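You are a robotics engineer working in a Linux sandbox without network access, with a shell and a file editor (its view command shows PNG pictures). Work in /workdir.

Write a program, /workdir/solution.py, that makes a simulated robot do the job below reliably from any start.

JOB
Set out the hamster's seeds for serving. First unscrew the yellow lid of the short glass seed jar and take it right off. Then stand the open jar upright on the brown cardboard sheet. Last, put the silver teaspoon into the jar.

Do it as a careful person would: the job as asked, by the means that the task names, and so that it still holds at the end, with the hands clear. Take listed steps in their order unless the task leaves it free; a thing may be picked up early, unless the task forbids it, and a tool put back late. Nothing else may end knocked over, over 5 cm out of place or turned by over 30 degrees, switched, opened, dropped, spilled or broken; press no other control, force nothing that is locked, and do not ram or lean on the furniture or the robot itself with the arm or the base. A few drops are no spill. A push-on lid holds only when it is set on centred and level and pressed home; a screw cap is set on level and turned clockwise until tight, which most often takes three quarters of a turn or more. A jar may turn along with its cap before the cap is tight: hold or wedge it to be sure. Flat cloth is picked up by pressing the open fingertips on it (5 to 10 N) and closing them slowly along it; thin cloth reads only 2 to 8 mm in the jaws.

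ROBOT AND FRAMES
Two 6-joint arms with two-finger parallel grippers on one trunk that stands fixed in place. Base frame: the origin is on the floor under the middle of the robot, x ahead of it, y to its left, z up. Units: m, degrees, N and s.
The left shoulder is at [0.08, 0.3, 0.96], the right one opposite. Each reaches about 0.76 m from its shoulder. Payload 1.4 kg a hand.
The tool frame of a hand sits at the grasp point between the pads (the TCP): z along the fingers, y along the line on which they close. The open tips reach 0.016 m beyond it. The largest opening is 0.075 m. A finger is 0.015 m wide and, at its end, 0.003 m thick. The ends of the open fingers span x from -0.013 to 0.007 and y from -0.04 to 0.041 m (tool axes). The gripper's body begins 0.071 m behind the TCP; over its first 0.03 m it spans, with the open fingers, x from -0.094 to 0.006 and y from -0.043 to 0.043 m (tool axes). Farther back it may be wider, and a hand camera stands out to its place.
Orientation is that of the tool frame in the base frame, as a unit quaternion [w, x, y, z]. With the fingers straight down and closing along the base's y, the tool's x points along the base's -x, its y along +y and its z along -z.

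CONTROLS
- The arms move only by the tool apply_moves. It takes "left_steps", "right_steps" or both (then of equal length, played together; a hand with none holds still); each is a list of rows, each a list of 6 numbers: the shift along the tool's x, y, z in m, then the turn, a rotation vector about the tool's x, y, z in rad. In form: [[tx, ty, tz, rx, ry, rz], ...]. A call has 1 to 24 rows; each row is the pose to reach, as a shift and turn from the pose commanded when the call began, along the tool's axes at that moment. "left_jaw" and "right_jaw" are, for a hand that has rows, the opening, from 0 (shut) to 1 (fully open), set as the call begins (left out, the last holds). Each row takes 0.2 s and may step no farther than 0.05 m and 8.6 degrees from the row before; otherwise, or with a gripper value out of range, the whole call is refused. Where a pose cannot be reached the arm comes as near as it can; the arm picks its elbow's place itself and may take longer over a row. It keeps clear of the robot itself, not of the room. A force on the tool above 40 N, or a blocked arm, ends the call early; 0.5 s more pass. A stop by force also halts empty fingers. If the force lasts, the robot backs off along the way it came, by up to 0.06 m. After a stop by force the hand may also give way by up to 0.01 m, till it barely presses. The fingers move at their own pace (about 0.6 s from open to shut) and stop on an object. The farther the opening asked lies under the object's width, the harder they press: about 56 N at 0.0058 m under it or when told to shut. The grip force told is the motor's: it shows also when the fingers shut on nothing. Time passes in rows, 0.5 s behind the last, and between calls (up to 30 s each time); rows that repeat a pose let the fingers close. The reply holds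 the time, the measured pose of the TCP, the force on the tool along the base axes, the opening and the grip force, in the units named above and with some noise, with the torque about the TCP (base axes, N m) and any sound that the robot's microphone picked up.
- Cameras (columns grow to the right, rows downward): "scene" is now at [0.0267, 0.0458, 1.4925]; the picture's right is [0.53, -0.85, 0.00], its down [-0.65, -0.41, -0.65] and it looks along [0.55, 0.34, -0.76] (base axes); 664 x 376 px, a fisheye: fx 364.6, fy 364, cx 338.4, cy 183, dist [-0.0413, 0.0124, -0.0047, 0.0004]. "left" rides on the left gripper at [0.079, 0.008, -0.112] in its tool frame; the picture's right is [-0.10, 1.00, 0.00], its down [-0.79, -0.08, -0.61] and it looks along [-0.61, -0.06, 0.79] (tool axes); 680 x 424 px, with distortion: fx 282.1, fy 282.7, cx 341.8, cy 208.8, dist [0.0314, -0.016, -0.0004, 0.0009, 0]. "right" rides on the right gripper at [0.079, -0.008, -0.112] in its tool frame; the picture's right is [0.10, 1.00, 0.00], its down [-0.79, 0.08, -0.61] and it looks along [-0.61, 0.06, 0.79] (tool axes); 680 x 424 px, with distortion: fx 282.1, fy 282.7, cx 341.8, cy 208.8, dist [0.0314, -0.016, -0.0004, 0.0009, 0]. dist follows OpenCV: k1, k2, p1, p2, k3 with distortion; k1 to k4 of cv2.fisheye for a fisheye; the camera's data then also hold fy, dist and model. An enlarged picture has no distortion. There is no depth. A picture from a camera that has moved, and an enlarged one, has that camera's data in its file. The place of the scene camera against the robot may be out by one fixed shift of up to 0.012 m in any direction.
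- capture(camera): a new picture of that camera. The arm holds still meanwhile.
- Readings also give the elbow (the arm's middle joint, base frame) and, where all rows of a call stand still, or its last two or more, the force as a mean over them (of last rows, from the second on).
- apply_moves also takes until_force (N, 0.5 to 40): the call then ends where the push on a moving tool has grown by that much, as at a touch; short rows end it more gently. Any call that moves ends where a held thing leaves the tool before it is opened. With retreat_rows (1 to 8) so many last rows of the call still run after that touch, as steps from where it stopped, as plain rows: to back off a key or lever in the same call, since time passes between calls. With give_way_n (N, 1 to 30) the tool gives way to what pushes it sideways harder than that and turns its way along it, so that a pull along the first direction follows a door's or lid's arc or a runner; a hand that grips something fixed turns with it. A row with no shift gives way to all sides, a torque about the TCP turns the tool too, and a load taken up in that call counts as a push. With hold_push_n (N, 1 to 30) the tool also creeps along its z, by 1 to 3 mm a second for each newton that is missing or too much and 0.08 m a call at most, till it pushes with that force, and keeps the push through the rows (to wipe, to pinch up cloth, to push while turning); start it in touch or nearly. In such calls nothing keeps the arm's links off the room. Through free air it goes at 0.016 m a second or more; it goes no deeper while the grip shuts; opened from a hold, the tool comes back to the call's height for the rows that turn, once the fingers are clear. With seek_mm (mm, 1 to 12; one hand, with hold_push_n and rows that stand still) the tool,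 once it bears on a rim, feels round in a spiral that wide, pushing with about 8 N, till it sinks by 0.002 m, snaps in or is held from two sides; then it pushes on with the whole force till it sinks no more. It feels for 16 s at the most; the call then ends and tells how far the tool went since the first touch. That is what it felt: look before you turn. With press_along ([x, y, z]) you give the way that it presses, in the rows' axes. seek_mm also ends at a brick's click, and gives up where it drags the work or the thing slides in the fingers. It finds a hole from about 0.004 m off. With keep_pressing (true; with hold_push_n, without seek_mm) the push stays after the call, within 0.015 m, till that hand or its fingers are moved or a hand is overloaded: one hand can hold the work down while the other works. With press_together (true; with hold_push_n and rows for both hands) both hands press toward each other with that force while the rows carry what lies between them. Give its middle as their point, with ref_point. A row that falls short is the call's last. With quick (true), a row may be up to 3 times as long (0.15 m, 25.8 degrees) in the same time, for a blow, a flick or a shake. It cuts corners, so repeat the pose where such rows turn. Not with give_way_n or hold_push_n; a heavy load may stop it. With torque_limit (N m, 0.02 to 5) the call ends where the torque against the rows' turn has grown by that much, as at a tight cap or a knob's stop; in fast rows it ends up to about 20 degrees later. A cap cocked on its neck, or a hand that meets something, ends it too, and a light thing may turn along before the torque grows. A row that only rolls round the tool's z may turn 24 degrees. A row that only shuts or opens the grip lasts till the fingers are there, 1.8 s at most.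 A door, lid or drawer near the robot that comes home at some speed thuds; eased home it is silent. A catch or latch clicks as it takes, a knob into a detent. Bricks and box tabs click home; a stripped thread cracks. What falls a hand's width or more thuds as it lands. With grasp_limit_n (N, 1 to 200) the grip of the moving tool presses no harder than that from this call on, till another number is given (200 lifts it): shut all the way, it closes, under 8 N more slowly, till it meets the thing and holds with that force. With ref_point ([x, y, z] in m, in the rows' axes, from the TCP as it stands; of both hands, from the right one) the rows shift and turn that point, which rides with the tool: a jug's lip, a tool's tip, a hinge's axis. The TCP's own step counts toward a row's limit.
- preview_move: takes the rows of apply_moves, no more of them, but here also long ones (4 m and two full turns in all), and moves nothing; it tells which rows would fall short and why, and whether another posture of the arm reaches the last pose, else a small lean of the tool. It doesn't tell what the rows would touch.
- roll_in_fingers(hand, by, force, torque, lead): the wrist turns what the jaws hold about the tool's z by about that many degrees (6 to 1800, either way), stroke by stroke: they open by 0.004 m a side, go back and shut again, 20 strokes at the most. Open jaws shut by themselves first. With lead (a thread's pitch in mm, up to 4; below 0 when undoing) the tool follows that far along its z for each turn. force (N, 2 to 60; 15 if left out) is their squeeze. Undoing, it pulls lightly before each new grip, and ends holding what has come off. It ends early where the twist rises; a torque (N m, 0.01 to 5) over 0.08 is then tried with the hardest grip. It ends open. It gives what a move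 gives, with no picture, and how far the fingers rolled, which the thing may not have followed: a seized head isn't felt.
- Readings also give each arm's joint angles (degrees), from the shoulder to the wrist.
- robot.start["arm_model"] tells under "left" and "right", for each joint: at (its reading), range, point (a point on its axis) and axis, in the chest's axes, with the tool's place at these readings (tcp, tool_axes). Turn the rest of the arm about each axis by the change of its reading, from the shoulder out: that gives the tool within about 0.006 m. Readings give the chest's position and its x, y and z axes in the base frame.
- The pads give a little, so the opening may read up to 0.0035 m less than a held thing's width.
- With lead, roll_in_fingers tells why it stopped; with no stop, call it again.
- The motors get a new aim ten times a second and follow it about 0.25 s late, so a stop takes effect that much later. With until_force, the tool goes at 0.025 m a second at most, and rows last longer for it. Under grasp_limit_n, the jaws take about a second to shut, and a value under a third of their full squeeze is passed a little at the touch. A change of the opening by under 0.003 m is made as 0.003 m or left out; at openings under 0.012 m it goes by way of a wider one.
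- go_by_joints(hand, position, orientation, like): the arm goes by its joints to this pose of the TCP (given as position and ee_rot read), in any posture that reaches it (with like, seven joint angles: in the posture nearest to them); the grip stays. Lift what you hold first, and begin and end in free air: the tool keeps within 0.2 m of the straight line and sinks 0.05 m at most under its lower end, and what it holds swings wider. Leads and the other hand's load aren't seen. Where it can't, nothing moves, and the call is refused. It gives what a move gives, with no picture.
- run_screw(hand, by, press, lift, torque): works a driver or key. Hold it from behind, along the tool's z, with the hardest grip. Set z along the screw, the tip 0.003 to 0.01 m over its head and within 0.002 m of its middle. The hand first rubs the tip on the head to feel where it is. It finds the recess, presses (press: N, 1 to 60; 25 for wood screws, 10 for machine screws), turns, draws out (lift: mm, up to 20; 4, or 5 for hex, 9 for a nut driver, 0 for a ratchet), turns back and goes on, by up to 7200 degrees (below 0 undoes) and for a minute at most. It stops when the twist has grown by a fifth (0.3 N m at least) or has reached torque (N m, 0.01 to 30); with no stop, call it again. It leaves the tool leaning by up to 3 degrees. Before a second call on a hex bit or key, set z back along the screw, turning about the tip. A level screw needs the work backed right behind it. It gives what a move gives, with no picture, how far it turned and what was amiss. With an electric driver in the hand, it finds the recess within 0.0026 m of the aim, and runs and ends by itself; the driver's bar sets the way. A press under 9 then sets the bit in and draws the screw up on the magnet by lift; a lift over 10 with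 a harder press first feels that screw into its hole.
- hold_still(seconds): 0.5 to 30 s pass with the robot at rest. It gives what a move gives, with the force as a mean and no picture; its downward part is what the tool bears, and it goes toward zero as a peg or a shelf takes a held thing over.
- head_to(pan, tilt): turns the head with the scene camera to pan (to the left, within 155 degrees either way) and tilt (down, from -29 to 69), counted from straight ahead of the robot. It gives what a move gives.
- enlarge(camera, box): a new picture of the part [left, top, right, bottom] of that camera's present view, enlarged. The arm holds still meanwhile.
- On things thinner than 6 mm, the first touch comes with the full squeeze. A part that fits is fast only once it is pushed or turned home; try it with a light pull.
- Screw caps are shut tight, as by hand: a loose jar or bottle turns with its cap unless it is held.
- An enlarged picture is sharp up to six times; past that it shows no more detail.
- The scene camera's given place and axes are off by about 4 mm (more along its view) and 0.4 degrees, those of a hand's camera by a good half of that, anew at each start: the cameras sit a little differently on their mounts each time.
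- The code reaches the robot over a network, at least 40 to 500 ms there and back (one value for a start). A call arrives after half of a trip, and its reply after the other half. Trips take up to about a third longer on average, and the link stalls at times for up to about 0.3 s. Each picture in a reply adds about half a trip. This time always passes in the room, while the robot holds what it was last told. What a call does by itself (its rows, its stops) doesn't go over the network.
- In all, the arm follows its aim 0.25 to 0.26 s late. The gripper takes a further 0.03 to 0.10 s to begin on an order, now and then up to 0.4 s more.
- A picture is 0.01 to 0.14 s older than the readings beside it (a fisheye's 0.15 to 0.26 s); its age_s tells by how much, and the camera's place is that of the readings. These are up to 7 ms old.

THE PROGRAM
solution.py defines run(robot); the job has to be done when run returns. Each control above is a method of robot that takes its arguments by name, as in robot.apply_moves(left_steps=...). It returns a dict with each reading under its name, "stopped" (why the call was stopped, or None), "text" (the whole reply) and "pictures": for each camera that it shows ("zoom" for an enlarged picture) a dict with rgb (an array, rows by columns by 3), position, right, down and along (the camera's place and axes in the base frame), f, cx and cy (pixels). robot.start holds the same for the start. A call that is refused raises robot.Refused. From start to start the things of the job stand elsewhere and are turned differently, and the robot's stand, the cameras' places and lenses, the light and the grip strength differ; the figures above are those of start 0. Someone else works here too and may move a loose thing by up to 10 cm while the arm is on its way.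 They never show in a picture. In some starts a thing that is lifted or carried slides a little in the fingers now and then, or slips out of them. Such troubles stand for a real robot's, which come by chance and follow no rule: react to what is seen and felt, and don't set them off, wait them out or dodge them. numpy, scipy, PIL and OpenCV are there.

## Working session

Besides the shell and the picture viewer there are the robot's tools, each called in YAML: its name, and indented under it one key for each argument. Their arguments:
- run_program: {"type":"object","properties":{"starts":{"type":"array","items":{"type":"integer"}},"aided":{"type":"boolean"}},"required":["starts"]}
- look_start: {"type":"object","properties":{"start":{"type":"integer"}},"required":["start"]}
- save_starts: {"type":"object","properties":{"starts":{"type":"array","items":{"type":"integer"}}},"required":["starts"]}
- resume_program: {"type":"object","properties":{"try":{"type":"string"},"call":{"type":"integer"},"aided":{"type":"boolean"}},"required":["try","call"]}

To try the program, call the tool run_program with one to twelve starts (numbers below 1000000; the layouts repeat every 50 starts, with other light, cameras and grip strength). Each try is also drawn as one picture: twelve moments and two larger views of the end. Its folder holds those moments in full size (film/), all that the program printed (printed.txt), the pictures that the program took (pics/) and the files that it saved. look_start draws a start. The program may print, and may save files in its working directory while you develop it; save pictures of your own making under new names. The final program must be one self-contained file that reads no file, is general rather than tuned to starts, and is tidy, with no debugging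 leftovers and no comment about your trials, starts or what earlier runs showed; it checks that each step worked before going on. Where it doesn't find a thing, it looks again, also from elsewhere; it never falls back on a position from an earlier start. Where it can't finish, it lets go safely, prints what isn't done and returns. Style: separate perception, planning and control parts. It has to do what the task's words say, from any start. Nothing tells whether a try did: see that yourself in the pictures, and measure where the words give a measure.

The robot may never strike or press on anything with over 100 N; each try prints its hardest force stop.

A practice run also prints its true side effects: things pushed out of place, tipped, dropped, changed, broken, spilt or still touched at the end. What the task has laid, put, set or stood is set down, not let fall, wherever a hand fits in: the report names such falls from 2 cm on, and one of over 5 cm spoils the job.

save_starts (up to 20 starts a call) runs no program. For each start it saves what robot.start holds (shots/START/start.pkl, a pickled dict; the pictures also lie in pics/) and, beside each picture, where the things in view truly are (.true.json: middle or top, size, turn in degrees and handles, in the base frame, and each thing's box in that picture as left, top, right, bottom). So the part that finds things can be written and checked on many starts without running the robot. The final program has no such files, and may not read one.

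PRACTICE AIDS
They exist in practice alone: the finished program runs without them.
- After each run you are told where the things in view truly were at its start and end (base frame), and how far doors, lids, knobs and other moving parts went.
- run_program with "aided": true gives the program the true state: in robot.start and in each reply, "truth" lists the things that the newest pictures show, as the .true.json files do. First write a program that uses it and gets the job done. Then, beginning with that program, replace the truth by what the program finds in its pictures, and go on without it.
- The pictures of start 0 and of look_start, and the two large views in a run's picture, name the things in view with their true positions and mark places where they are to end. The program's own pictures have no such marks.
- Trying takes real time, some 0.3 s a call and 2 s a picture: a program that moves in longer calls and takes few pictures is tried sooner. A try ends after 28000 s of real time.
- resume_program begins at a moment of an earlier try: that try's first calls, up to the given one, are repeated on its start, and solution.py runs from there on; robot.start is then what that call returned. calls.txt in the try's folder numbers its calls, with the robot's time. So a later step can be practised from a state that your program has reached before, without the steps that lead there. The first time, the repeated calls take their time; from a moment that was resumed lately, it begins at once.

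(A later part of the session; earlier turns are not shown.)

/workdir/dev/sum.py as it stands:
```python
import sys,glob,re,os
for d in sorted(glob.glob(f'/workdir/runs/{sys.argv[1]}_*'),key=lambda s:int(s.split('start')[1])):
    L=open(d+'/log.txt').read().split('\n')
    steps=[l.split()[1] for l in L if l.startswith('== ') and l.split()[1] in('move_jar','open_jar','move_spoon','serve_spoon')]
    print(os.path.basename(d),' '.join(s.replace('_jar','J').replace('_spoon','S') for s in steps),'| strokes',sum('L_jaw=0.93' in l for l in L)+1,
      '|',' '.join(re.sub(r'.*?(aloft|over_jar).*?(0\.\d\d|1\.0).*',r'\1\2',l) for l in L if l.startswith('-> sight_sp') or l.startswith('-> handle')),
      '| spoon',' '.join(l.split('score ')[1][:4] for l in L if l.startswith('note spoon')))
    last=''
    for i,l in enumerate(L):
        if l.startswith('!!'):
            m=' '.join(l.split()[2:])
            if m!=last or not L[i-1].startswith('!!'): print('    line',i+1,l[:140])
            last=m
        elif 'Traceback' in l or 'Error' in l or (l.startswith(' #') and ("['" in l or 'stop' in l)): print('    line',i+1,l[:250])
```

```bash
cd /workdir && python3 dev/sum.py 014 2>&1 | head -150; ls runs | tail -20; wc -l src/*
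```

```text
014_start7 openJ moveJ openJ moveJ openJ moveJ serveS | strokes 4 | aloft0.62 over_jar1.0 | spoon 0.72 0.89 0.86 0.96 0.85 0.94 0.85 0.95 0.90 0.98 0.96 0.73 0.60
014_start8 openJ moveJ openJ moveJ serveS serveS serveS serveS | strokes 5 |  | spoon 0.92 0.97 0.77 0.95 0.74 0.95 0.94 0.99 0.82 0.62 0.94 0.99 0.82 0.64 0.95 0.99 0.81 0.60 0.94 0.99 0.83 0.61
    line 207 !! take_spoon the left hand missed the spoon
    line 243 !! take_spoon the left hand missed the spoon
    line 280 !! take_spoon the left hand missed the spoon
    line 317 !! take_spoon the left hand missed the spoon
014_start9 openJ openJ moveJ serveS serveS serveS serveS | strokes 5 |  | spoon 0.90 0.98 0.90 0.98 0.91 0.98 0.89 0.98 0.96 0.76 0.90 0.98 0.95 0.75 1.00 0.91 0.98 0.91 0.98
    line 36 !! approach the jar is not where it was
    line 199 !! take_spoon the left hand cannot reach its goal
    line 235 !! take_spoon the left hand cannot reach its goal
    line 262 !! take_spoon there is no clear way for the left hand
    line 276 !! take_spoon there is no clear way for the left hand
014_start10 openJ moveJ openJ moveJ serveS serveS | strokes 5 | aloft0.78 over_jar0.99 | spoon 0.86 0.93 0.86 0.91 0.87 0.92 0.87 0.92 0.90 0.20 0.93 0.92 0.86 0.70 0.32
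    line 198 !! take_spoon the spoon is not where it was
014_start11 openJ moveJ openJ moveJ serveS serveS | strokes 4 | aloft0.65 aloft0.70 over_jar1.0 | spoon 0.91 0.93 0.92 0.91 0.94 0.90 0.94 0.90 0.94 0.84 0.58 0.94 0.95 0.93 0.80 0.36
    line 196  #148 270s L=24 p[439 101 872] d[9 -1 2] h45 F[1 -1 -1] T0.0 w0.0 jar[434 249 803]y-45t0 spoon[443 81 757]y37t13 stopped in row 8 (left hand): the held thing left the tool; the commanded pose is now the measured one ['stopped in row 8 (left hand): th
    line 197 !! aim_spoon the spoon slipped out of the left hand
014_start12 openJ moveJ openJ moveJ serveS serveS | strokes 4 | aloft0.62 over_jar0.99 | spoon 0.95 0.99 0.95 0.94 0.99 0.93 1.00 0.93 0.99 0.88 0.79 0.93 0.95 0.91 0.78 0.37
    line 202 !! take_spoon the left hand missed the spoon
014_start13 openJ moveJ openJ moveJ serveS | strokes 5 | aloft0.84 aloft0.83 over_jar1.0 | spoon 0.92 0.97 0.93 0.93 0.97 0.93 0.98 0.93 0.97 0.89 0.65 0.43
014_start14 openJ moveJ openJ moveJ serveS serveS serveS serveS | strokes 6 |  | spoon 0.92 0.90 0.80 0.94 0.93 0.92 0.93 0.94 0.93 0.03 0.96 0.94 0.67 0.52 0.96 0.94 0.68 0.50 0.96 0.94 0.67 0.44
    line 204 !! take_spoon the spoon is not where it was
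    line 226 !! take_spoon the spoon is not where it was
    line 248 !! take_spoon the spoon is not where it was
    line 270 !! take_spoon the spoon is not where it was
009_start26
009_start27
009_start4
010_start5
011_start5
012_start5
013_start0
013_start1
013_start2
013_start3
013_start4
013_start6
014_start10
014_start11
014_start12
014_start13
014_start14
014_start7
014_start8
014_start9
  210 src/a_geometry.py
  163 src/b_model.py
  433 src/c_perception.py
  393 src/d_planning.py
  151 src/e_control.py
  418 src/f_job.py
 1768 total
```

```bash
cd /workdir && cat src/f_job.py
```

```text
# ======================================================================= keeping watch

class Watch:
    """Takes pictures and keeps the belief and the room up to date from them."""

    LEAST_SCORE = {"jar": 0.55, "lid": 0.55, "sheet": 0.4, "spoon": 0.55}

    def __init__(self, rig, room, travel):
        self.rig, self.room, self.belief, self.travel = rig, room, room.belief, travel
        self.edges = [EdgeOutline(1, 0.7), EdgeOutline(0, 0.45)]
        self.outlines = {"sheet": SheetOutline(), "jar": LidOutline()}
        self.wide = None

    @property
    def jar_is_open(self):
        return isinstance(self.outlines["jar"], CollarOutline)

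    def box(self, points):
        """A square of the scene camera's picture that holds these points."""
        pixels, size = self.wide.camera(self.belief).project(points), np.array(self.wide.open.shape[::-1])
        side = int(np.clip(np.ptp(pixels, axis=0).max(), 140, size.min()))
        corner = np.clip((pixels.min(0) + pixels.max(0) - side) / 2, 0, size - side).astype(int)
        return [*corner.tolist(), *(corner + side).tolist()]

    def close_up(self, point):
        return self.rig.scene_view(self.box(point[None]))

    def overview(self, ys=(-0.28, 0.4)):
        return self.rig.scene_view(self.box(box((0.3, 0.8), ys, (self.belief["table"][2],))))

    def views(self, first):
        """One view, then others from nearer by and from the hands, for something that is hard to find."""
        yield first
        yield self.overview((-0.4, 0.0))
        yield self.overview((0.1, 0.55))
        for hand, pitch in itertools.product(HANDS, (85, 60)):
            self.travel(hand, Pose(np.array([0.4, PARKED[hand].p[1] / 3, 0.98]), tool_axes(0, pitch)))
            view = self.rig.hand_view(hand)
            self.look(view)
            self.travel(hand, PARKED[hand])
            yield view

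    def past(self, view, names):
        """The view, with those of the named things that stand on the table hiding what is behind them."""
        return view.behind(self.belief, [placed(self.belief.pose(name), part)
                                         for name in self.room.things.intersection(names) for part in SHAPES[name]])

    def look(self, view):
        """Refine the belief from a view. Tells for each thing in it whether it is where it was believed to be."""
        outlines = [o for name, o in self.outlines.items() if name in self.room.things] + self.edges
        met = {}
        while outlines:
            guess, surprise, shares = fit_outlines(self.belief, view, outlines)
            missed = [o for o, share in shares.items() if share < o.least_share]
            if not missed and surprise < 6:
                self.belief.x, self.belief.P = guess.x, guess.P
                return {**met, **{o.name: True for o in shares}}
            missed = missed or list(shares)[:1]
            met.update({o.name: False for o in missed})
            outlines = [o for o in outlines if o not in missed]
        return met

    def note(self, name, sighting):
        """Take a good sighting as the thing's place."""
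        if sighting.score < self.LEAST_SCORE[name]:
            return False
        self.belief.reset(name, [*sighting.xy, 0, np.radians(sighting.yaw)], [0.015, 0.015, 0.0003, 0.06])
        self.room.things.add(name)
        return True

    def find_jar(self, view):
        sighting, outline = max((sight_shut_jar(view, self.belief), LidOutline()),
                                (sight_open_jar(view, self.belief), CollarOutline()), key=lambda pair: pair[0].score)
        if not self.note("jar", sighting):
            return False
        self.outlines["jar"] = outline
        return True

    def find_sheet(self, view):
        return self.note("sheet", sight_sheet(self.past(view, {"jar"}), self.belief))

    def find_spoon(self, view):
        if not self.note("spoon", sight_spoon(self.past(view, {"jar", "lid"}), self.belief)):
            return False
        spoon = self.belief.pose("spoon")
        closer = sight_spoon(self.past(self.close_up(spoon.p), {"jar", "lid"}), self.belief, spoon)
        if closer.score > 0.65:
            return self.note("spoon", closer)
        self.room.things.discard("spoon")
        return False

    def jar_is_on_sheet(self):
        offset = within(self.belief.pose("sheet"), self.belief.pose("jar").p)[:2]
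        return bool((np.abs(offset) < SHEET_SIZE / 2 - JAR_RADIUS).all())

    def survey(self):
        """With both arms out of the way, find the table and all that is on it anew. Returns the main view."""
        if self.wide is None:
            self.rig.call("head_to", pan=5, tilt=57)
            corner = sight_table(self.rig.scene_view(), self.belief)
            if corner is None:
                raise Trouble("the table is not to be seen")
            self.belief.reset("table", [*corner, USUAL_TABLE_HEIGHT, 0], [0.02, 0.02, 0.005, 0.03])
        self.wide = self.rig.scene_view()
        self.room.things.clear()
        main = self.overview()
        for name, find in (("jar", self.find_jar), ("sheet", self.find_sheet)):
            if not any(map(find, self.views(main))):
                raise Trouble(f"the {name} is not to be seen")
        if np.abs(within(self.belief.pose("sheet"), self.belief.pose("jar").p)[:2] / SHEET_SIZE).max() < 0.5:
            self.belief.x[self.belief.index["jar"][2]] = SHEET_THICKNESS
        self.look(main)
        self.look(self.close_up(self.belief.pose("jar").p + 0.06 * UP))
        if self.jar_is_open:
            self.note("lid", sight_lid(self.past(main, {"jar"}), self.belief))
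        self.find_spoon(main)
        self.room.map_clutter(clutter_heights(self.past(self.wide, SHAPES), self.belief))
        return main

    def glance(self):
        """With the arms where they are, check whether the sheet or the spoon has been moved. Tells whether it has."""
        view, moved = self.past(self.overview(), {"jar", "lid"}), False
        for name, sight in (("sheet", sight_sheet), ("spoon", sight_spoon)):
            if name in self.room.things:
                sighting, old = sight(view, self.belief), self.belief.pose(name)
                if sighting.score > 0.65 and np.linalg.norm(sighting.xy - old.p[:2]) > 0.012:
                    moved = self.note(name, sighting)
        self.look(view)
        return moved


# ======================================================================= the job

class Job:
    """Surveys the table, does the next step that is still to do, and starts over until none is left."""

    ROUNDS = 16

    def __init__(self, robot):
        self.belief = Belief()
        self.belief.reset("scene", np.zeros(6), [0.006] * 3 + [0.005] * 3)
        self.belief.reset("table", [*WORK_AREA[0], USUAL_TABLE_HEIGHT, 0], np.zeros(4))
        self.rig, self.room = Rig(robot, self.belief), Room(self.belief)
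        self.planner, self.watch = Planner(self.rig, self.room), Watch(self.rig, self.room, self.travel)
        self.engaged = set()  # hands whose fingers are around something
        self.spoon_served = False
        self.undone = "nothing has been done"

    def run(self):
        for _ in range(self.ROUNDS):
            try:
                self.withdraw()
                step = self.next_step(self.watch.survey())
                if step is None:
                    print("Done: the open jar stands on the cardboard sheet with the teaspoon in it.")
                    return
                step()
            except Trouble as trouble:
                print(f"Starting over, as {trouble}.")
        try:
            self.withdraw()
        except Trouble as trouble:
            print(f"The hands could not be withdrawn, as {trouble}.")
        print(f"Not finished: {self.undone}.")

    def next_step(self, view):
        if not self.watch.jar_is_open:
            self.undone = "the jar is not open, not on the sheet, and the spoon is not in it"
            return self.open_jar
        if not self.watch.jar_is_on_sheet():
            self.undone = "the open jar is not on the sheet, and the spoon is not in it"
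            return self.stand_jar_on_sheet
        self.undone = "the spoon is not in the jar"
        if self.spoon_served:
            return None
        if "spoon" not in self.room.things and not any(map(self.watch.find_spoon, self.watch.views(view))):
            raise Trouble("the spoon is not to be seen")
        return self.serve_spoon

    # ---- general moves

    def travel(self, hand, goal):
        self.rig.play(hand, self.planner.route(hand, goal))

    def release(self, hand, opening=JAW_SPAN, back=0.075):
        """Open the jaws and draw the fingers back from what they held."""
        self.rig.loads.pop(hand, None)
        self.rig.set_jaw(hand, opening)
        pose = self.rig.pose(hand)
        self.engaged.discard(hand)
        self.rig.slide(hand, backed(pose, back), step=0.012)

    def lay_down(self, hand, pose, opening):
        """Lay what the hand holds on the table."""
        load = self.rig.loads[hand]
        self.travel(hand, shifted(pose, HOVER * UP))
        self.rig.lower(hand, pose)
        lying = chained(self.rig.pose(hand), load.pose)
        self.release(hand, opening, 0.05)
        self.watch.note(load.name, Sighting(lying.p[:2], heading_of(lying.R[:, 0]), 1.0))

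    def withdraw(self):
        """Set down what is held, let go, and park both arms."""
        for hand in HANDS:
            load = self.rig.loads.get(hand)
            if load and load.name == "jar":
                jar = chained(self.rig.pose(hand), load.pose).p
                self.rig.lower(hand, shifted(self.rig.pose(hand), self.room.spot(jar) - jar))
            elif load and load.name == "lid":
                self.lay_down(hand, self.planner.lid_place(hand), JAW_SPAN)
            elif load:
                self.lay_down(hand, self.planner.spoon_rest(hand), 0.04)
            if hand in self.engaged:
                self.release(hand)
        for hand in HANDS:
            if gap(self.rig.pose(hand), PARKED[hand])[0] > 0.03:
                self.travel(hand, PARKED[hand])

    def approach(self, grip, stops):
        """Bring the open fingers around the jar, checking at each stop by the hand's camera where it stands."""
        hand = grip.hand
        if self.rig.opening(hand) < JAW_SPAN - 0.002:
            self.rig.set_jaw(hand, JAW_SPAN)
        sightings = 0
        for i in range(len(stops)):
            stop = grip.stops(self.belief.pose("jar").p, stops)[i]
            (self.rig.slide if i else self.travel)(hand, stop)
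            seen = self.watch.look(self.rig.hand_view(hand)).get("jar")
            sightings += bool(seen)
            if not seen and not self.watch.look(self.watch.close_up(self.belief.pose("jar").p + 0.06 * UP)).get("jar", seen is None):
                raise Trouble("the jar is not where it was")
        if not sightings:
            raise Trouble(f"the {hand} hand's camera does not show the jar")
        foot = self.belief.pose("jar").p
        self.rig.settle(hand, grip.stops(foot, stops)[-1])
        self.engaged.add(hand)
        self.rig.slide(hand, grip.pose(foot), step=0.01)
        self.rig.settle(hand, grip.pose(foot), 0.002)

    # ---- carrying the jar

    def move_jar(self, target):
        """Carry the jar upright, just over the table, to the place that target() gives, and stand it there."""
        grip = self.planner.jar_grip(self.belief.pose("jar").p, target())
        if not grip:
            raise Trouble("no hand can carry the jar to its place")
        hand = grip.hand
        self.approach(grip, BODY_STOPS)
        self.rig.grasp(hand, "jar", (0.06, 0.07), 40.0)
        foot = self.belief.pose("jar").p
        self.rig.loads[hand] = Load("jar", relative(self.rig.pose(hand), Pose(foot, np.eye(3))), self.rig.opening(hand))
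        self.room.things.discard("jar")
        self.watch.glance()
        for _ in range(3):
            way, grip = self.planner.carry(grip, foot, target())
            self.rig.settle(hand, way[0], 0.004)
            self.rig.slide(hand, *way[1:], step=0.015)
            foot = target()
            if not self.watch.glance():
                break
        self.watch.look(self.rig.hand_view(hand))
        goal = grip.pose(target())
        self.rig.settle(hand, shifted(goal, 0.01 * UP), 0.004)
        if not self.rig.lower(hand, goal):
            raise Trouble("the jar did not come to stand")
        stands = chained(self.rig.pose(hand), self.rig.loads[hand].pose).p
        self.release(hand)
        self.watch.note("jar", Sighting(stands[:2], 0, 1.0))

    def stand_jar_on_sheet(self):
        def target():
            place = self.planner.place_on_sheet()
            if place is None:
                raise Trouble("something is in the way on the sheet")
            return place

        if self.planner.place_on_sheet() is None and "spoon" in self.room.things:
            self.move_spoon(lambda place: True)
        else:
            self.move_jar(target)

    # ---- opening the jar

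    def open_jar(self):
        foot = self.belief.pose("jar").p
        plan = self.planner.opening(foot) if self.room.inland(foot) > 0.05 else None
        if not plan or plan.last - plan.first < 55:
            spot, swing = self.planner.opening_spot(foot) or (None, 0)
            if swing > (plan.last - plan.first + 10 if plan else 0):
                return self.move_jar(lambda: spot)
        if not plan:
            return self.move_spoon(lambda place: self.room.inland(place.p) > 0.15)
        self.approach(plan.hold, HOLD_STOPS)
        self.rig.grasp("right", "jar", (0.06, 0.07))
        self.belief.loosen("jar", [0.003, 0.003, 0, 0])
        self.approach(plan.lid_grip, LID_STOPS)
        self.unscrew(plan)
        self.watch.glance()
        self.lay_down("left", self.planner.lid_place("left"), JAW_SPAN)
        self.release("right")

    def unscrew(self, plan):
        """Swing the lid round stroke by stroke, pulling lightly, until it can be lifted off."""
        foot = self.belief.pose("jar").p

        def arc(first, last, rise=0.0, base=0.0):
            count = int(abs(last - first) / 5) + 2
            return [shifted(plan.lid_grip._replace(heading=heading).pose(foot), (base + up) * UP) for heading, up
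                    in zip(np.linspace(first, last, count)[1:], np.linspace(0, rise, count)[1:])]

        def spacing():
            return self.rig.pose("left").p[2] - self.rig.pose("right").p[2]

        heading = plan.lid_grip.heading
        for _ in range(int(800 / (plan.last - plan.first)) + 1):
            way = arc(heading, plan.first)
            self.rig.slide("left", *way)
            self.rig.settle("left", way[-1], 0.002)
            self.rig.grasp("left", "lid", (0.049, 0.06))
            gripped, lid = spacing(), relative(self.rig.pose("left"), Pose(foot + LID_BOTTOM * UP, np.eye(3)))
            self.rig.slide("left", *arc(plan.first, plan.last, 0.01, self.rig.pose("left").p[2] - way[-1].p[2]))
            heading = plan.last
            self.rig.slide("left", shifted(self.rig.pose("left"), 0.018 * UP), step=0.006)
            if spacing() - gripped > 0.0075:
                self.rig.loads["left"] = Load("lid", lid, self.rig.opening("left"))
                self.rig.settle("left", arc(heading, heading, base=LID_LIFT)[-1], 0.005)
                self.rig.check_load("left")
                self.watch.outlines["jar"] = CollarOutline()
                return
            self.rig.slide("left", shifted(self.rig.pose("left"), -0.02 * UP), step=0.007)
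            self.rig.set_jaw("left", LID_JAWS)
        raise Trouble("the lid does not come off")

    # ---- the spoon

    def take_spoon(self, pinch):
        hand = pinch.hand
        self.rig.set_jaw(hand, JAW_SPAN)
        self.travel(hand, pinch.lookout(self.belief.pose("spoon")))
        for reach in (0.035, 0.015):
            view = self.rig.hand_view(hand)
            self.watch.look(view)
            if not self.watch.note("spoon", sight_spoon(self.watch.past(view, {"jar", "lid"}), self.belief,
                                                        self.belief.pose("spoon"), reach)):
                raise Trouble("the spoon is not where it was")
            goal = pinch.pose(self.belief.pose("spoon"))
            self.rig.set_jaw(hand, pinch.opening)
            self.rig.slide(hand, shifted(goal, HOVER * UP))
            self.rig.settle(hand, shifted(goal, HOVER * UP), 0.003)
        self.engaged.add(hand)
        self.rig.lower(hand, goal, 0.022)
        self.rig.grasp(hand, "spoon", (0.0015, 0.045 if pinch.along > 0.02 else 0.014))
        self.rig.loads[hand] = Load("spoon", pinch.held(), self.rig.opening(hand))
        self.room.things.discard("spoon")
        self.rig.slide(hand, shifted(self.rig.pose(hand), (HOVER + 0.012) * UP), step=0.008)

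    def move_spoon(self, is_good):
        if "spoon" not in self.room.things:
            raise Trouble("there is no room to work")
        pinch, place = self.planner.spoon_move(is_good)
        self.take_spoon(pinch)
        self.lay_down(pinch.hand, holding(place, pinch.held()), pinch.opening)

    def serve_spoon(self):
        insertions = {}
        pinch = self.planner.serving_pinch(self.belief.pose("spoon"), insertions)
        if not pinch:
            return self.move_spoon(lambda place: self.planner.serving_pinch(place, insertions))
        hand, frame = pinch.hand, self.watch.box(self.belief.pose("jar").p[None] + 0.13 * UP)
        empty = self.rig.scene_view(frame)
        self.take_spoon(pinch)
        insertion = self.aim_spoon(hand, insertions[pinch], frame, empty)
        foot, held = self.belief.pose("jar").p, self.rig.loads[hand].pose
        way = [holding(spoon_in_jar(insertion, foot, depth), held) for depth in (0, insertion.depth - 0.012, insertion.depth)]
        self.rig.slide(hand, way[0], step=0.008)
        self.rig.settle(hand, way[0], 0.003)
        self.rig.slide(hand, way[1], step=0.005)
        self.rig.lower(hand, way[2], 0.0)
        self.release(hand, 0.035, 0.06)
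        self.travel(hand, PARKED[hand])
        self.spoon_served = handle_over_jar(self.rig.scene_view(frame), empty, self.belief) > 0.45

    def aim_spoon(self, hand, insertion, frame, empty):
        """Hold the spoon's tip over the jar's mouth, measuring in the scene camera how it sits in the fingers."""
        pinched = self.rig.loads[hand].pose
        self.belief.reset("slip", np.zeros(6), [0.004, 0.001, 0.004, 0.03, 0.12, 0.03])

        def held(belief):
            about_tip = nudged(shifted(pinched, -FINGERTIP), belief["slip"])
            return Pose(FINGERTIP + belief["slip"][:3] + turn(belief["slip"][3:]) @ (pinched.p - FINGERTIP), about_tip.R)

        for attempt in range(5):
            if not self.planner.can_insert(hand, held(self.belief), insertion):
                insertion = self.planner.insertion(hand, held(self.belief)) or insertion
            hover = holding(spoon_in_jar(insertion, self.belief.pose("jar").p, -HOVER), held(self.belief))
            if gap(self.rig.pose(hand), hover)[0] > 0.04:
                self.travel(hand, hover)
            self.rig.settle(hand, hover, 0.003)
            view, tool = self.rig.scene_view(frame), self.rig.true_pose(hand)
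            if self.watch.look(view).get("jar") is False:
                raise Trouble("the jar is not where it was")
            spoon = chained(tool(self.belief), held(self.belief))
            pixel, score = sight_spoon_aloft(view, empty, self.belief, spoon, 0.03)
            if score < 0.4:
                raise Trouble("the spoon does not show over the jar")
            self.belief.require(lambda b: view.camera(b).project(placed(chained(tool(b), held(b)), BOWL)) - pixel,
                                ["slip", "scene", *self.rig.arms[hand].names], 3.0)
            self.rig.loads[hand] = self.rig.loads[hand]._replace(pose=held(self.belief))
            if gap(spoon, chained(tool(self.belief), held(self.belief)))[0] < 0.004:
                return insertion
            self.belief.loosen("slip", [0.002, 0, 0.002, 0, 0.03, 0])
        raise Trouble("the spoon does not keep still in the fingers")


def run(robot):
    Job(robot).run()
```

```bash
cd /workdir && cat src/d_planning.py src/e_control.py
```

```text
# ======================================================================= planning

PARKED = {hand: Pose(np.array([0.27, y, 0.95]), tool_axes(0, 90)) for hand, y in zip(HANDS, (0.42, -0.40))}
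FINGERTIP = np.array([-0.002, 0.0, 0.014])
TRUNK_FRONT, TRUNK_TOP = 0.175, 0.85
# Where a hand stops to look on its way to a grip: so far back along the fingers, and so far up.
BODY_STOPS = ((0.14, 0.0), (0.085, 0.0), (0.05, 0.0))
HOLD_STOPS = ((0.08, 0.11), (0.08, 0.0), (0.05, 0.0))
LID_STOPS = ((0.13, 0.015), (0.085, 0.0), (0.05, 0.0))
LID_GRIP_HEIGHT, LID_LIFT, LID_JAWS = 0.099, 0.04, 0.07
HOVER = 0.025

Load = namedtuple("Load", "name pose width")  # a held thing: its pose in the tool frame and the jaws' opening
Opening = namedtuple("Opening", "hold lid_grip first last")  # the lid is swung between two headings
Insertion = namedtuple("Insertion", "axes depth cost")  # the spoon's axes as it goes into the jar, and how deep

LOAD_BALLS = {"jar": np.array([(0, 0, z, JAR_RADIUS) for z in (0.04, 0.07)]),
              "lid": np.c_[ring(0.02, 0.008, np.arange(0, 360, 45)), np.full(8, 0.008)],
              "spoon": SPOON_BALLS}
POSTS = {  # upright cylinders (x, y, top, radius) that cover a standing thing
    "jar": np.array([(0, 0, LID_TOP, JAR_RADIUS)]),
    "lid": np.array([(0, 0, 0.016, LID_RADIUS)]),
    "sheet": np.c_[box((-0.042, 0, 0.042), (-0.029, 0.029), (SHEET_THICKNESS,)), np.full(6, 0.032)],
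    "spoon": np.maximum(SPOON_BALLS + [0, 0, 0.002, 0], [-1, 0, 0, 0.008]),
}


class Grip(namedtuple("Grip", "hand heading pitch height")):
    """A way to take the jar or its lid."""

    def pose(self, foot):
        return Pose(foot + self.height * UP - 0.003 * level(self.heading), tool_axes(self.heading, self.pitch))

    def stops(self, foot, stops):
        return [shifted(backed(self.pose(foot), back), up * UP) for back, up in stops]


class Pinch(namedtuple("Pinch", "hand along skew pitch backward")):
    """A way to take the lying spoon: where along it, how far askew, and whether the bowl points to the wrist."""

    @property
    def opening(self):
        return 0.065 if self.along > 0.02 else 0.04

    def pose(self, spoon):
        R = spoon.R @ tool_axes(180 * self.backward + self.skew, self.pitch)
        return Pose(placed(spoon, np.array([self.along, 0, 0.003])) - R @ FINGERTIP, R)

    def lookout(self, spoon):
        """A pose from which the hand's camera has the whole spoon in view."""
        R = self.pose(spoon).R
        return Pose(spoon.p + R @ [0.025, 0, -0.12], R)

    def held(self):
        """The spoon's pose in the tool frame once the pads have squared it up."""
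        lying = Pose(np.zeros(3), np.eye(3))
        return relative(self._replace(skew=0).pose(lying), lying)


def ball_gap(a, b):
    return (np.linalg.norm(a[:, None, :3] - b[:, :3], axis=2) - a[:, None, 3] - b[:, 3]).min()


def corner_gap(outward, radii):
    """How far balls lie from a solid corner, given how far their middles lie beyond each of its faces."""
    return (np.linalg.norm(np.maximum(outward, 0), axis=-1) + np.minimum(outward.max(-1), 0) - radii).min()


def longest_run(values, step):
    """The ends of the longest stretch of values that follow each other by `step`."""
    runs = np.split(np.array(values), np.flatnonzero(np.diff(values) != step) + 1)
    run = max(runs, key=len)
    return (run[0], run[-1]) if len(run) else (0, 0)


def spoon_in_jar(insertion, foot, depth):
    """The spoon's pose with its tip so far below the jar's mouth, leaning as much over the rim as into the jar."""
    down = insertion.axes[:, 0]
    tip = foot + (JAR_HEIGHT - depth) * UP + max(depth, 0) / 2 * down * [1, 1, 0] / -down[2]
    return Pose(tip - insertion.axes @ SPOON_TIP, insertion.axes)


def holding(thing, held):
    """The tool's pose that gives a held thing this pose."""
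    R = thing.R @ held.R.T
    return Pose(thing.p - R @ held.p, R)


class Room:
    """What the arms have to keep clear of: the table, the known things on it and all other clutter."""

    CELL = 0.01

    def __init__(self, belief):
        self.belief, self.things, self.field = belief, set(), np.ones((1, 1, 1))

    def map_clutter(self, heights):
        solid = heights.T[..., None] > np.arange(0.5, 40) * self.CELL
        if solid.any():
            self.field = (ndimage.distance_transform_edt(~solid) - 0.5) * self.CELL

    def spot(self, xy):
        return at(xy, self.belief["table"][2])

    def inland(self, points):
        return within(self.belief.pose("table"), points)[..., :2].min()

    def table_gap(self, balls):
        return corner_gap(within(self.belief.pose("table"), balls[:, :3]) * [-1, -1, 1], balls[:, 3])

    def thing_gap(self, balls, without=()):
        cells = (balls[:, :3] - self.spot(WORK_AREA[0])) / self.CELL
        gaps = [(ndimage.map_coordinates(self.field, cells.T, order=1, mode="nearest") - balls[:, 3]).min()]
        for name in self.things.difference(without):
            posts = placed(self.belief.pose(name), POSTS[name])
            aside = np.linalg.norm(balls[:, None, :2] - posts[:, :2], axis=2) - posts[:, 3]
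            gaps.append(corner_gap(np.stack([aside, balls[:, None, 2] - posts[:, 2]], -1), balls[:, None, 3]))
        return min(gaps)

    def room_around(self, points, without=()):
        """How far places on the table lie from anything on it."""
        points = np.atleast_2d(points)
        return self.thing_gap(np.c_[points[:, :2], np.tile([self.belief["table"][2], 0], (len(points), 1))], without)

    def spots(self, step):
        grid = [self.spot(xy) for xy in itertools.product(*(np.arange(*span, step) for span in WORK_AREA.T))]
        return [spot for spot in grid if self.inland(spot) > 0.05]


class Planner:
    """Chooses grips, places and ways that the arms can reach without touching anything else."""

    def __init__(self, rig, room):
        self.rig, self.room, self.belief = rig, room, room.belief

    # ---- postures

    def balls(self, hand, q, pose, opening):
        return np.vstack([placed(pose, hand_balls(opening)), arm_balls(self.rig.arms[hand].kinematics, q)])

    def other_arm(self, hand):
        other = HANDS[hand == "left"]
        return self.balls(other, self.rig.joints(other), self.rig.pose(other), self.rig.opening(other))

    def clearance(self, hand, q, pose, opening, other, without=(), load=None):
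        """The least room that a posture leaves; fingertips and loads may rest on the table."""
        balls = self.balls(hand, q, pose, opening)
        resting = np.linalg.norm(balls[:, :3] - pose.p, axis=1) < 0.032 + opening / 4
        if load:
            balls = np.vstack([balls, placed(chained(pose, load.pose), LOAD_BALLS[load.name])])
            resting = np.pad(resting, (0, len(balls) - len(resting)), constant_values=True)
        outer = balls[np.linalg.norm(balls[:, :3] - self.rig.arms[hand].kinematics.base, axis=1) > 0.16]
        return min(self.room.table_gap(balls[~resting]), self.room.table_gap(balls[resting] * [1, 1, 1, 0]) + 0.012,
                   self.room.thing_gap(balls, without) - 0.002, ball_gap(balls, other) - 0.006,
                   corner_gap(outer[:, [0, 2]] - [TRUNK_FRONT, TRUNK_TOP], outer[:, 3]))

    def fits(self, hand, poses, opening=JAW_SPAN, without=(), other=None, load=None, margin=0.005, least_slack=3):
        """Whether the hand can be at each of these poses."""
        arm, postures = self.rig.arms[hand], []
        for pose in poses:
            if arm.kinematics.inverse(pose)[1] < 0:
                return False
            q, slack = arm.joints_for(self.belief, pose)
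            if slack < least_slack:
                return False
            postures.append(q)
        other = self.other_arm(hand) if other is None else other
        return all(self.clearance(hand, q, pose, opening, other, without, load) > margin
                   for q, pose in zip(postures, poses))

    def headings(self, hand, place, widest=60):
        """Headings for a hand at a place, the straightest first."""
        straight_on = heading_of(place - self.rig.arms[hand].kinematics.base)
        return [straight_on + turn_by for turn_by in sorted(range(-widest, widest + 1, 10), key=abs)]

    def route(self, hand, goal):
        """Joint postures that lead clear of everything to a pose."""
        arm, other = self.rig.arms[hand], self.other_arm(hand)
        opening, load = self.rig.opening(hand), self.rig.loads.get(hand)
        ends = [self.rig.pose(hand), goal]
        inward = [unit((arm.kinematics.base - end.p) * [1, 1, 0]) for end in ends]
        poses = [*ends, PARKED[hand], *(shifted(end, up * UP + back * way) for end, way in zip(ends, inward)
                                        for up, back in ((0.05, 0), (0.11, 0), (0.11, 0.06), (0.18, 0.08)))]
        solved = [arm.joints_for(self.belief, pose) for pose in poses]
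        if solved[1][1] < 0:
            raise Trouble(f"the {hand} hand cannot reach its goal")
        stops = [self.rig.joints(hand), solved[1][0], *(q for q, slack in solved[2:] if slack > 1)]
        tight = [self.clearance(hand, q, end, opening, other, load=load) - 0.004 for q, end in zip(stops, ends)]

        def is_clear(q):
            pose = arm.corrector(q, arm.kinematics.forward(q))(self.belief)
            needed = min([0.025, *(room for room, end in zip(tight, ends) if gap(pose, end)[0] < 0.12)])
            return self.clearance(hand, q, pose, opening, other, load=load) > needed

        queue, reached = [(0.0, [0])], set()
        while queue:
            cost, way = heapq.heappop(queue)
            if way[-1] in reached or (len(way) > 1 and not all(map(is_clear, arm.sweep(*(stops[i] for i in way[-2:]))))):
                continue
            if way[-1] == 1:
                return [q for a, b in zip(way, way[1:]) for q in arm.sweep(stops[a], stops[b])]
            reached.add(way[-1])
            for i in set(range(len(stops))) - reached:
                heapq.heappush(queue, (cost + 5 + np.linalg.norm(stops[i] - stops[way[-1]]), way + [i]))
        raise Trouble(f"there is no clear way for the {hand} hand")

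    # ---- carrying the jar

    def body_grip(self, hand, foot, pitch, stops):
        grips = (Grip(hand, heading, pitch, 0.055) for heading in self.headings(hand, foot))
        return next((grip for grip in grips
                     if self.fits(hand, grip.stops(foot, ((0, 0), (0, 0.04), *stops)), without={"jar"})), None)

    def jar_grip(self, start, end):
        """A grip with which one hand can take the jar at one place and stand it at another."""
        def farthest(hand):
            return np.linalg.norm([start, end] - self.rig.arms[hand].kinematics.base, axis=1).max()

        for pitch, hand in itertools.product((35, 42, 28, 50), sorted(HANDS, key=farthest)):
            grip = self.body_grip(hand, start, pitch, BODY_STOPS)
            if grip and self.body_grip(hand, end, pitch, BODY_STOPS[1:]):
                return grip
        return None

    def carry(self, grip, start, end):
        """Tool poses that take the held jar just over the table, round other things if they can, else over them."""
        last = self.body_grip(grip.hand, end, grip.pitch, BODY_STOPS[1:])
        if not last:
            raise Trouble("the jar's new place is out of reach")
        ignored = {"jar", "sheet"}
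        needed = min(JAR_RADIUS + 0.015, *(self.room.room_around(p, ignored) - 0.002 for p in (start, end)))
        bends = sorted([(start + end) / 2, *self.room.spots(0.03)],
                       key=lambda p: np.linalg.norm(p - start) + np.linalg.norm(p - end))
        for rise, choices in ((0.012, bends[:120]), (0.032, bends[:30])):
            for bend in choices:
                feet = np.vstack([np.linspace(start, bend, 8), np.linspace(bend, end, 8)[1:]])
                feet[:, 2] = max(start[2], end[2]) + rise
                if self.room.room_around(feet, ignored if rise < 0.02 else self.room.things) < needed:
                    continue
                gone = np.r_[0, np.cumsum(np.linalg.norm(np.diff(feet, axis=0), axis=1))]
                poses = [grip._replace(heading=grip.heading + (last.heading - grip.heading) * part).pose(foot)
                         for foot, part in zip(feet, gone / (gone[-1] + 1e-9))]
                if self.fits(grip.hand, poses, without={"jar"}, margin=0.003):
                    return poses, last
        raise Trouble("there is no way to carry the jar")

    def place_on_sheet(self):
        """The free place nearest to the sheet's middle, or None."""
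        sheet = self.belief.pose("sheet")
        offsets = box(np.linspace(-0.024, 0.024, 7), np.linspace(-0.01, 0.01, 3), (SHEET_THICKNESS,))
        places = placed(sheet, offsets[np.argsort(np.linalg.norm(offsets, axis=1))])
        return next((p for p in places if self.room.inland(p) > 0.04
                     and self.room.room_around(p, {"jar", "sheet"}) > JAR_RADIUS + 0.008), None)

    # ---- opening the jar

    def opening(self, foot):
        """How the right hand can hold the jar low down, its camera beside the table, while the left swings the lid."""
        holds = [Grip("right", heading, 6, 0.026) for heading in range(92, 0, -4)]
        holds = [hold for hold in holds
                 if self.fits("right", hold.stops(foot, ((0, 0), *HOLD_STOPS)), without={"jar"}, margin=0.009)][:2]
        plans = []
        for pitch in (30, 22) if holds else ():
            swept = {}
            for heading in range(-150, 60, 5):
                pose = Grip("left", heading, pitch, LID_GRIP_HEIGHT).pose(foot)
                if self.fits("left", [pose, shifted(pose, LID_LIFT * UP)], without={"jar"}, least_slack=18):
                    swept[heading] = self.balls("left", self.rig.arms["left"].joints_for(self.belief, pose)[0], pose, LID_JAWS)
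            for hold in holds:
                pose = hold.pose(foot)
                holder = self.balls("right", self.rig.arms["right"].joints_for(self.belief, pose)[0], pose, 2 * JAR_RADIUS)
                first, last = longest_run([h for h, balls in swept.items() if ball_gap(balls, holder) > 0.008], 5)
                spare = max(last - first - 100, 0) / 2
                lid_grip = Grip("left", (first + last) / 2, pitch, LID_GRIP_HEIGHT)
                if last - first >= 35 and self.fits("left", lid_grip.stops(foot, LID_STOPS), without={"jar"}, other=holder):
                    plans.append((last - first, Opening(hold, lid_grip, first + spare, last - spare)))
            if plans and max(swing for swing, _ in plans) >= 60:
                break
        return max(plans, key=lambda plan: plan[0])[1] if plans else None

    def opening_spot(self, foot, ignored=()):
        """A place near the table's edge where the jar can be opened, and the swing that it allows; or None."""
        table, best = self.belief.pose("table"), None
        spots = [placed(table, np.array([*xy, 0])) for along in np.arange(0.065, 0.33, 0.025)
                 for xy in ((along, 0.065), (0.065, along + 0.025))]
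        for spot in sorted(spots, key=lambda p: np.linalg.norm(p - foot)):
            if self.room.room_around(spot, {"jar", *ignored}) < JAR_RADIUS + 0.02 or not self.jar_grip(foot, spot):
                continue
            plan = self.opening(spot)
            if plan and (not best or plan.last - plan.first > best[1] + 5):
                best = spot, plan.last - plan.first
                if best[1] >= 70:
                    break
        return best

    def lid_place(self, hand):
        """A tool pose that lays the held lid on a free part of the table, out of the jar's way to the sheet."""
        jar, load = self.belief.pose("jar").p, self.rig.loads[hand]
        lane = np.linspace(jar, self.belief.pose("sheet").p, 20)
        for apart in (0.09, 0.0):
            for spot in sorted(self.room.spots(0.025), key=lambda p: np.linalg.norm(p - jar)):
                if (np.linalg.norm(lane - spot, axis=1).min() < apart or np.linalg.norm(spot - jar) < 0.11
                        or self.room.room_around(spot) < LID_RADIUS + 0.035):
                    continue
                for heading in self.headings(hand, spot, 30):
                    pose = Grip(hand, heading, 45, 0.019).pose(spot)
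                    if self.fits(hand, [pose, shifted(pose, 0.06 * UP)], load=load, margin=0.004):
                        return pose
        raise Trouble("there is no free place for the lid")

    # ---- the spoon

    def can_pinch(self, pinch, spoon):
        pose = pinch.pose(spoon)
        return (self.fits(pinch.hand, [pose, shifted(pose, HOVER * UP)], pinch.opening, {"spoon", "sheet"}, margin=0.002)
                and self.fits(pinch.hand, [pinch.lookout(spoon)], without={"spoon"}, margin=0.015))

    def can_insert(self, hand, held, insertion):
        """Whether the hand can make this insertion, with the bowl in the scene camera's sight on the way."""
        foot, reach = self.belief.pose("jar").p, np.linalg.norm(placed(held, SPOON_TIP) - FINGERTIP)
        spoons = [spoon_in_jar(insertion, foot, depth) for depth in (insertion.depth, -HOVER, insertion.depth / 2)]
        poses = [holding(spoon, held) for spoon in spoons]
        if insertion.depth > reach * -insertion.axes[2, 0] - 0.018 or not self.fits(
                hand, [*poses, backed(poses[0], 0.05)], 0.03, {"spoon"}, margin=0.004):
            return False
        sight = np.linspace(placed(spoons[1], BOWL), self.rig.scene_place, 100)
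        arm = self.balls(hand, self.rig.arms[hand].joints_for(self.belief, poses[1])[0], poses[1], 0.01)
        return ball_gap(np.c_[sight, np.zeros(len(sight))], arm) > 0.025

    def insertion(self, hand, held):
        """The most upright way in which the hand can stand a spoon that it holds like this in the jar, or None."""
        foot, kinematics = self.belief.pose("jar").p, self.rig.arms[hand].kinematics
        for lean, depth in ((0, 0.09), (9, 0.09), (18, 0.086)):
            plans = []
            for azimuth, spin in itertools.product(range(0, 360, 30) if lean else [0], range(0, 360, 12)):
                plan = Insertion(about("z", azimuth) @ about("y", 90 - lean) @ about("x", spin), depth, lean)
                slack = min(kinematics.inverse(holding(spoon_in_jar(plan, foot, d), held))[1] for d in (depth, -HOVER))
                if slack > 7:
                    plans.append(plan._replace(cost=lean - min(slack, 20) / 2))
            for plan in sorted(plans, key=lambda p: p.cost):
                if self.can_insert(hand, held, plan):
                    return plan
        return None

    def serving_pinch(self, spoon, known):
        """The pinch on the handle from which the spoon goes into the jar best, or None; `known` keeps insertions."""
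        choices = []
        for hand, backward, pitch in itertools.product(HANDS, (False, True), (70, 60, 80, 50, 90)):
            pinch = Pinch(hand, -0.045, 0, pitch, backward)
            if self.can_pinch(pinch, spoon):
                if pinch not in known:
                    known[pinch] = self.insertion(hand, pinch.held())
                if known[pinch]:
                    choices.append((known[pinch].cost + abs(pitch - 70) / 5, pinch))
                    if choices[-1][0] < 0:
                        break
        return min(choices)[1] if choices else None

    def spoon_places(self, pinch, near):
        """Free poses on the table at which the spoon can be laid from this pinch, the nearest first."""
        held = pinch.held()
        for spot in sorted(self.room.spots(0.035), key=lambda p: np.linalg.norm(p - near)):
            if self.room.room_around(spot, {"spoon"}) < 0.04:
                continue
            for heading in self.headings(pinch.hand, spot, 90)[::3]:
                spoon = Pose(spot, about("z", heading + 180 * pinch.backward))
                line, pose = placed(spoon, SPOON_BALLS[:, :3]), holding(spoon, held)
                if (self.room.inland(line) > 0.025 and self.room.room_around(line, {"spoon"}) > 0.04
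                        and self.fits(pinch.hand, [pose, shifted(pose, 2 * HOVER * UP)], pinch.opening, {"spoon"}, margin=0.002)):
                    yield spoon

    def spoon_rest(self, hand):
        """A tool pose that lays the held spoon back on the table."""
        held = self.rig.loads[hand].pose
        axis, along = held.R[:, 0], within(held, FINGERTIP)[0]
        pinch = Pinch(hand, along, 0, np.degrees(np.arctan2(abs(axis[0]), -np.sign(axis[0]) * axis[2])), axis[0] > 0)
        for spoon in self.spoon_places(pinch._replace(pitch=max(pinch.pitch, 46)), self.rig.pose(hand).p):
            return pinch._replace(pitch=max(pinch.pitch, 46)).pose(spoon)
        raise Trouble("there is no free place for the spoon")

    def spoon_move(self, is_good):
        """A pinch anywhere on the spoon and a better pose to lay it at."""
        spoon = self.belief.pose("spoon")
        pinches = [Pinch(*values) for values in itertools.product(
            HANDS, (-0.02, 0.005, BOWL[0]), (0, -15, 15, -30, 30, -45, 45), (70, 60, 52, 46, 43), (False, True))]
        pinches.sort(key=lambda p: abs(p.skew) + (70 - p.pitch) / 2 + 25 * (p.along > 0.02))
        for pinch in itertools.islice((p for p in pinches if self.can_pinch(p, spoon)), 6):
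            for place in itertools.islice(self.spoon_places(pinch, self.room.spot((0.44, 0.0))), 60):
                if is_good(place):
                    return pinch, place
        raise Trouble("the spoon cannot be laid anywhere better")


# ======================================================================= control

FRICTION_BAND = np.array([0.15, 0.55, 0.5, 0.3, 0.3, 0.25])  # degrees by which a moving joint trails its aim


class Stopped(Trouble):
    """A move ended early."""


class Rig:
    """The robot with its latest readings, moved and looked through in true (believed) coordinates."""

    def __init__(self, robot, belief):
        self.robot, self.belief, self.state = robot, belief, robot.start
        chest = np.array(robot.start["chest position"])
        self.arms = {hand: ArmModel(hand, Kinematics(robot.start["arm_model"][hand], chest), belief)
                     for hand in HANDS}
        self.lead = {hand: np.zeros(6) for hand in HANDS}
        self.loads = {}
        self.scene_place = np.array(robot.start["pictures"]["scene"]["position"])

    def call(self, name, **arguments):
        before = {hand: self.joints(hand) for hand in HANDS}
        try:
            reply = getattr(self.robot, name)(**arguments)
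        except self.robot.Refused as refusal:
            raise Trouble(f"{name} was refused: {refusal}") from refusal
        if "left_position" in reply:
            self.state = reply
            for hand in HANDS:
                self.arms[hand].travelled(self.belief, np.abs(self.joints(hand) - before[hand]).max())
        return reply

    # ---- readings

    def joints(self, hand):
        return np.array(self.state[f"{hand}_joint angles"])[self.arms[hand].kinematics.real]

    def reading(self, hand):
        w, x, y, z = self.state[f"{hand}_ee_rot"]
        return Pose(np.array(self.state[f"{hand}_position"]), Rotation.from_quat([x, y, z, w]).as_matrix())

    def true_pose(self, hand):
        """The tool's true pose as a function of the belief."""
        return self.arms[hand].corrector(self.joints(hand), self.reading(hand))

    def pose(self, hand):
        return self.true_pose(hand)(self.belief)

    def opening(self, hand):
        return self.state[f"{hand}_grip_width"]

    # ---- pictures

    def hand_view(self, hand):
        picture = self.call("capture", camera=hand)["pictures"][hand]
        arm, read, true_pose = self.arms[hand], self.reading(hand), self.true_pose(hand)

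        def correct(belief, told):
            return chained(true_pose(belief), nudged(relative(read, told), belief[arm.mount]))
        return self.past_robot(View(picture, correct, arm.names), own=hand)

    def scene_view(self, box=None):
        if box is None:
            picture = self.call("capture", camera="scene")["pictures"]["scene"]
        else:
            picture = self.call("enlarge", camera="scene", box=box)["pictures"]["zoom"]
        self.scene_place = np.array(picture["position"])
        return self.past_robot(View(picture, lambda belief, told: nudged(told, belief["scene"]), ["scene"]))

    def past_robot(self, view, own=None):
        parts, balls = [], []
        for hand in HANDS:
            pose, opening, load = self.pose(hand), self.opening(hand), self.loads.get(hand)
            parts += [placed(pose, part) for part in hand_parts(opening)]
            if load and load.name != "spoon":
                parts += [placed(chained(pose, load.pose), part) for part in SHAPES[load.name]]
            if hand != own:
                balls += [*placed(pose, hand_balls(opening)[:4]), *arm_balls(self.arms[hand].kinematics, self.joints(hand))]
        return view.behind(self.belief, parts, balls)

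    # ---- moves

    def play(self, hand, postures, **options):
        """Move through joint postures, leading each joint by its friction."""
        kinematics, start = self.arms[hand].kinematics, self.joints(hand)
        lead, aims = self.lead[hand], []
        for q, previous in zip(postures, [start, *postures]):
            lead = np.clip(lead + 5 * (q - previous), -FRICTION_BAND, FRICTION_BAND)
            aims.append(q + lead - self.lead[hand])
        poses = [kinematics.forward(q) for q in aims + aims[-1:]]
        origin, stopped = kinematics.forward(start), None
        while poses and not stopped:
            chunk, poses = poses[:24], poses[24:]
            rows = [np.r_[step.p, turn_vector(step.R)].tolist() for step in (relative(origin, pose) for pose in chunk)]
            reply = self.call("apply_moves", **{f"{hand}_steps": rows}, **options)
            stopped, origin = reply["stopped"], chunk[-1]
        lag = np.zeros(6) if stopped else self.lead[hand] + aims[-1] - self.joints(hand)
        self.lead[hand] = np.clip(lag, -FRICTION_BAND, FRICTION_BAND)
        self.check_load(hand)
        if stopped:
            raise Stopped(f"the {hand} arm was stopped: {stopped}")

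    def check_load(self, hand):
        load = self.loads.get(hand)
        if load and self.opening(hand) < min(0.75 * load.width, load.width - 0.003):
            del self.loads[hand]
            raise Trouble(f"the {load.name} slipped out of the {hand} hand")

    def slide(self, hand, *goals, step=0.02, **options):
        """Move the tool along straight lines through the goals."""
        corners = [self.pose(hand), *goals]
        solved = [self.arms[hand].joints_for(self.belief, pose)
                  for a, b in zip(corners, corners[1:]) for pose in straight(a, b, step)]
        if min(slack for _, slack in solved) < -6:
            raise Trouble(f"the {hand} hand cannot reach its goal")
        self.play(hand, [q for q, _ in solved], **options)

    def settle(self, hand, goal, near=0.0015):
        """Go to a goal close by, and take out what friction and load leave between the tool and it."""
        for attempt in range(6):
            distance, angle = gap(self.pose(hand), goal)
            if distance < near + 0.0006 * attempt and angle < 1.5 + 0.3 * attempt:
                return
            self.slide(hand, goal, step=0.008)

    def lower(self, hand, goal, beyond=0.014):
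        """Bring the tool down to about the goal in small steps, till something bears it. Tells whether it did."""
        stalls = 0
        for _ in range(16):
            height = self.pose(hand).p[2]
            if height < goal.p[2] - beyond:
                break
            aim = max(height - 0.012, goal.p[2] + 0.004) if height > goal.p[2] + 0.01 else height - 0.004
            self.slide(hand, Pose(at(goal.p, aim), goal.R), step=0.004)
            stalls = stalls + 1 if height - self.pose(hand).p[2] < 0.0013 else 0
            if stalls >= 2:
                return True
        return False

    def set_jaw(self, hand, opening, force=200.0):
        self.call("apply_moves", **{f"{hand}_steps": [[0.0] * 6] * 2, f"{hand}_jaw": float(opening / JAW_SPAN)},
                  grasp_limit_n=force)
        return self.opening(hand)

    def grasp(self, hand, name, widths, force=200.0):
        """Shut the jaws and check that they stop on something of the right width."""
        if not widths[0] < self.set_jaw(hand, 0.0, force) < widths[1]:
            raise Trouble(f"the {hand} hand missed the {name}")
```

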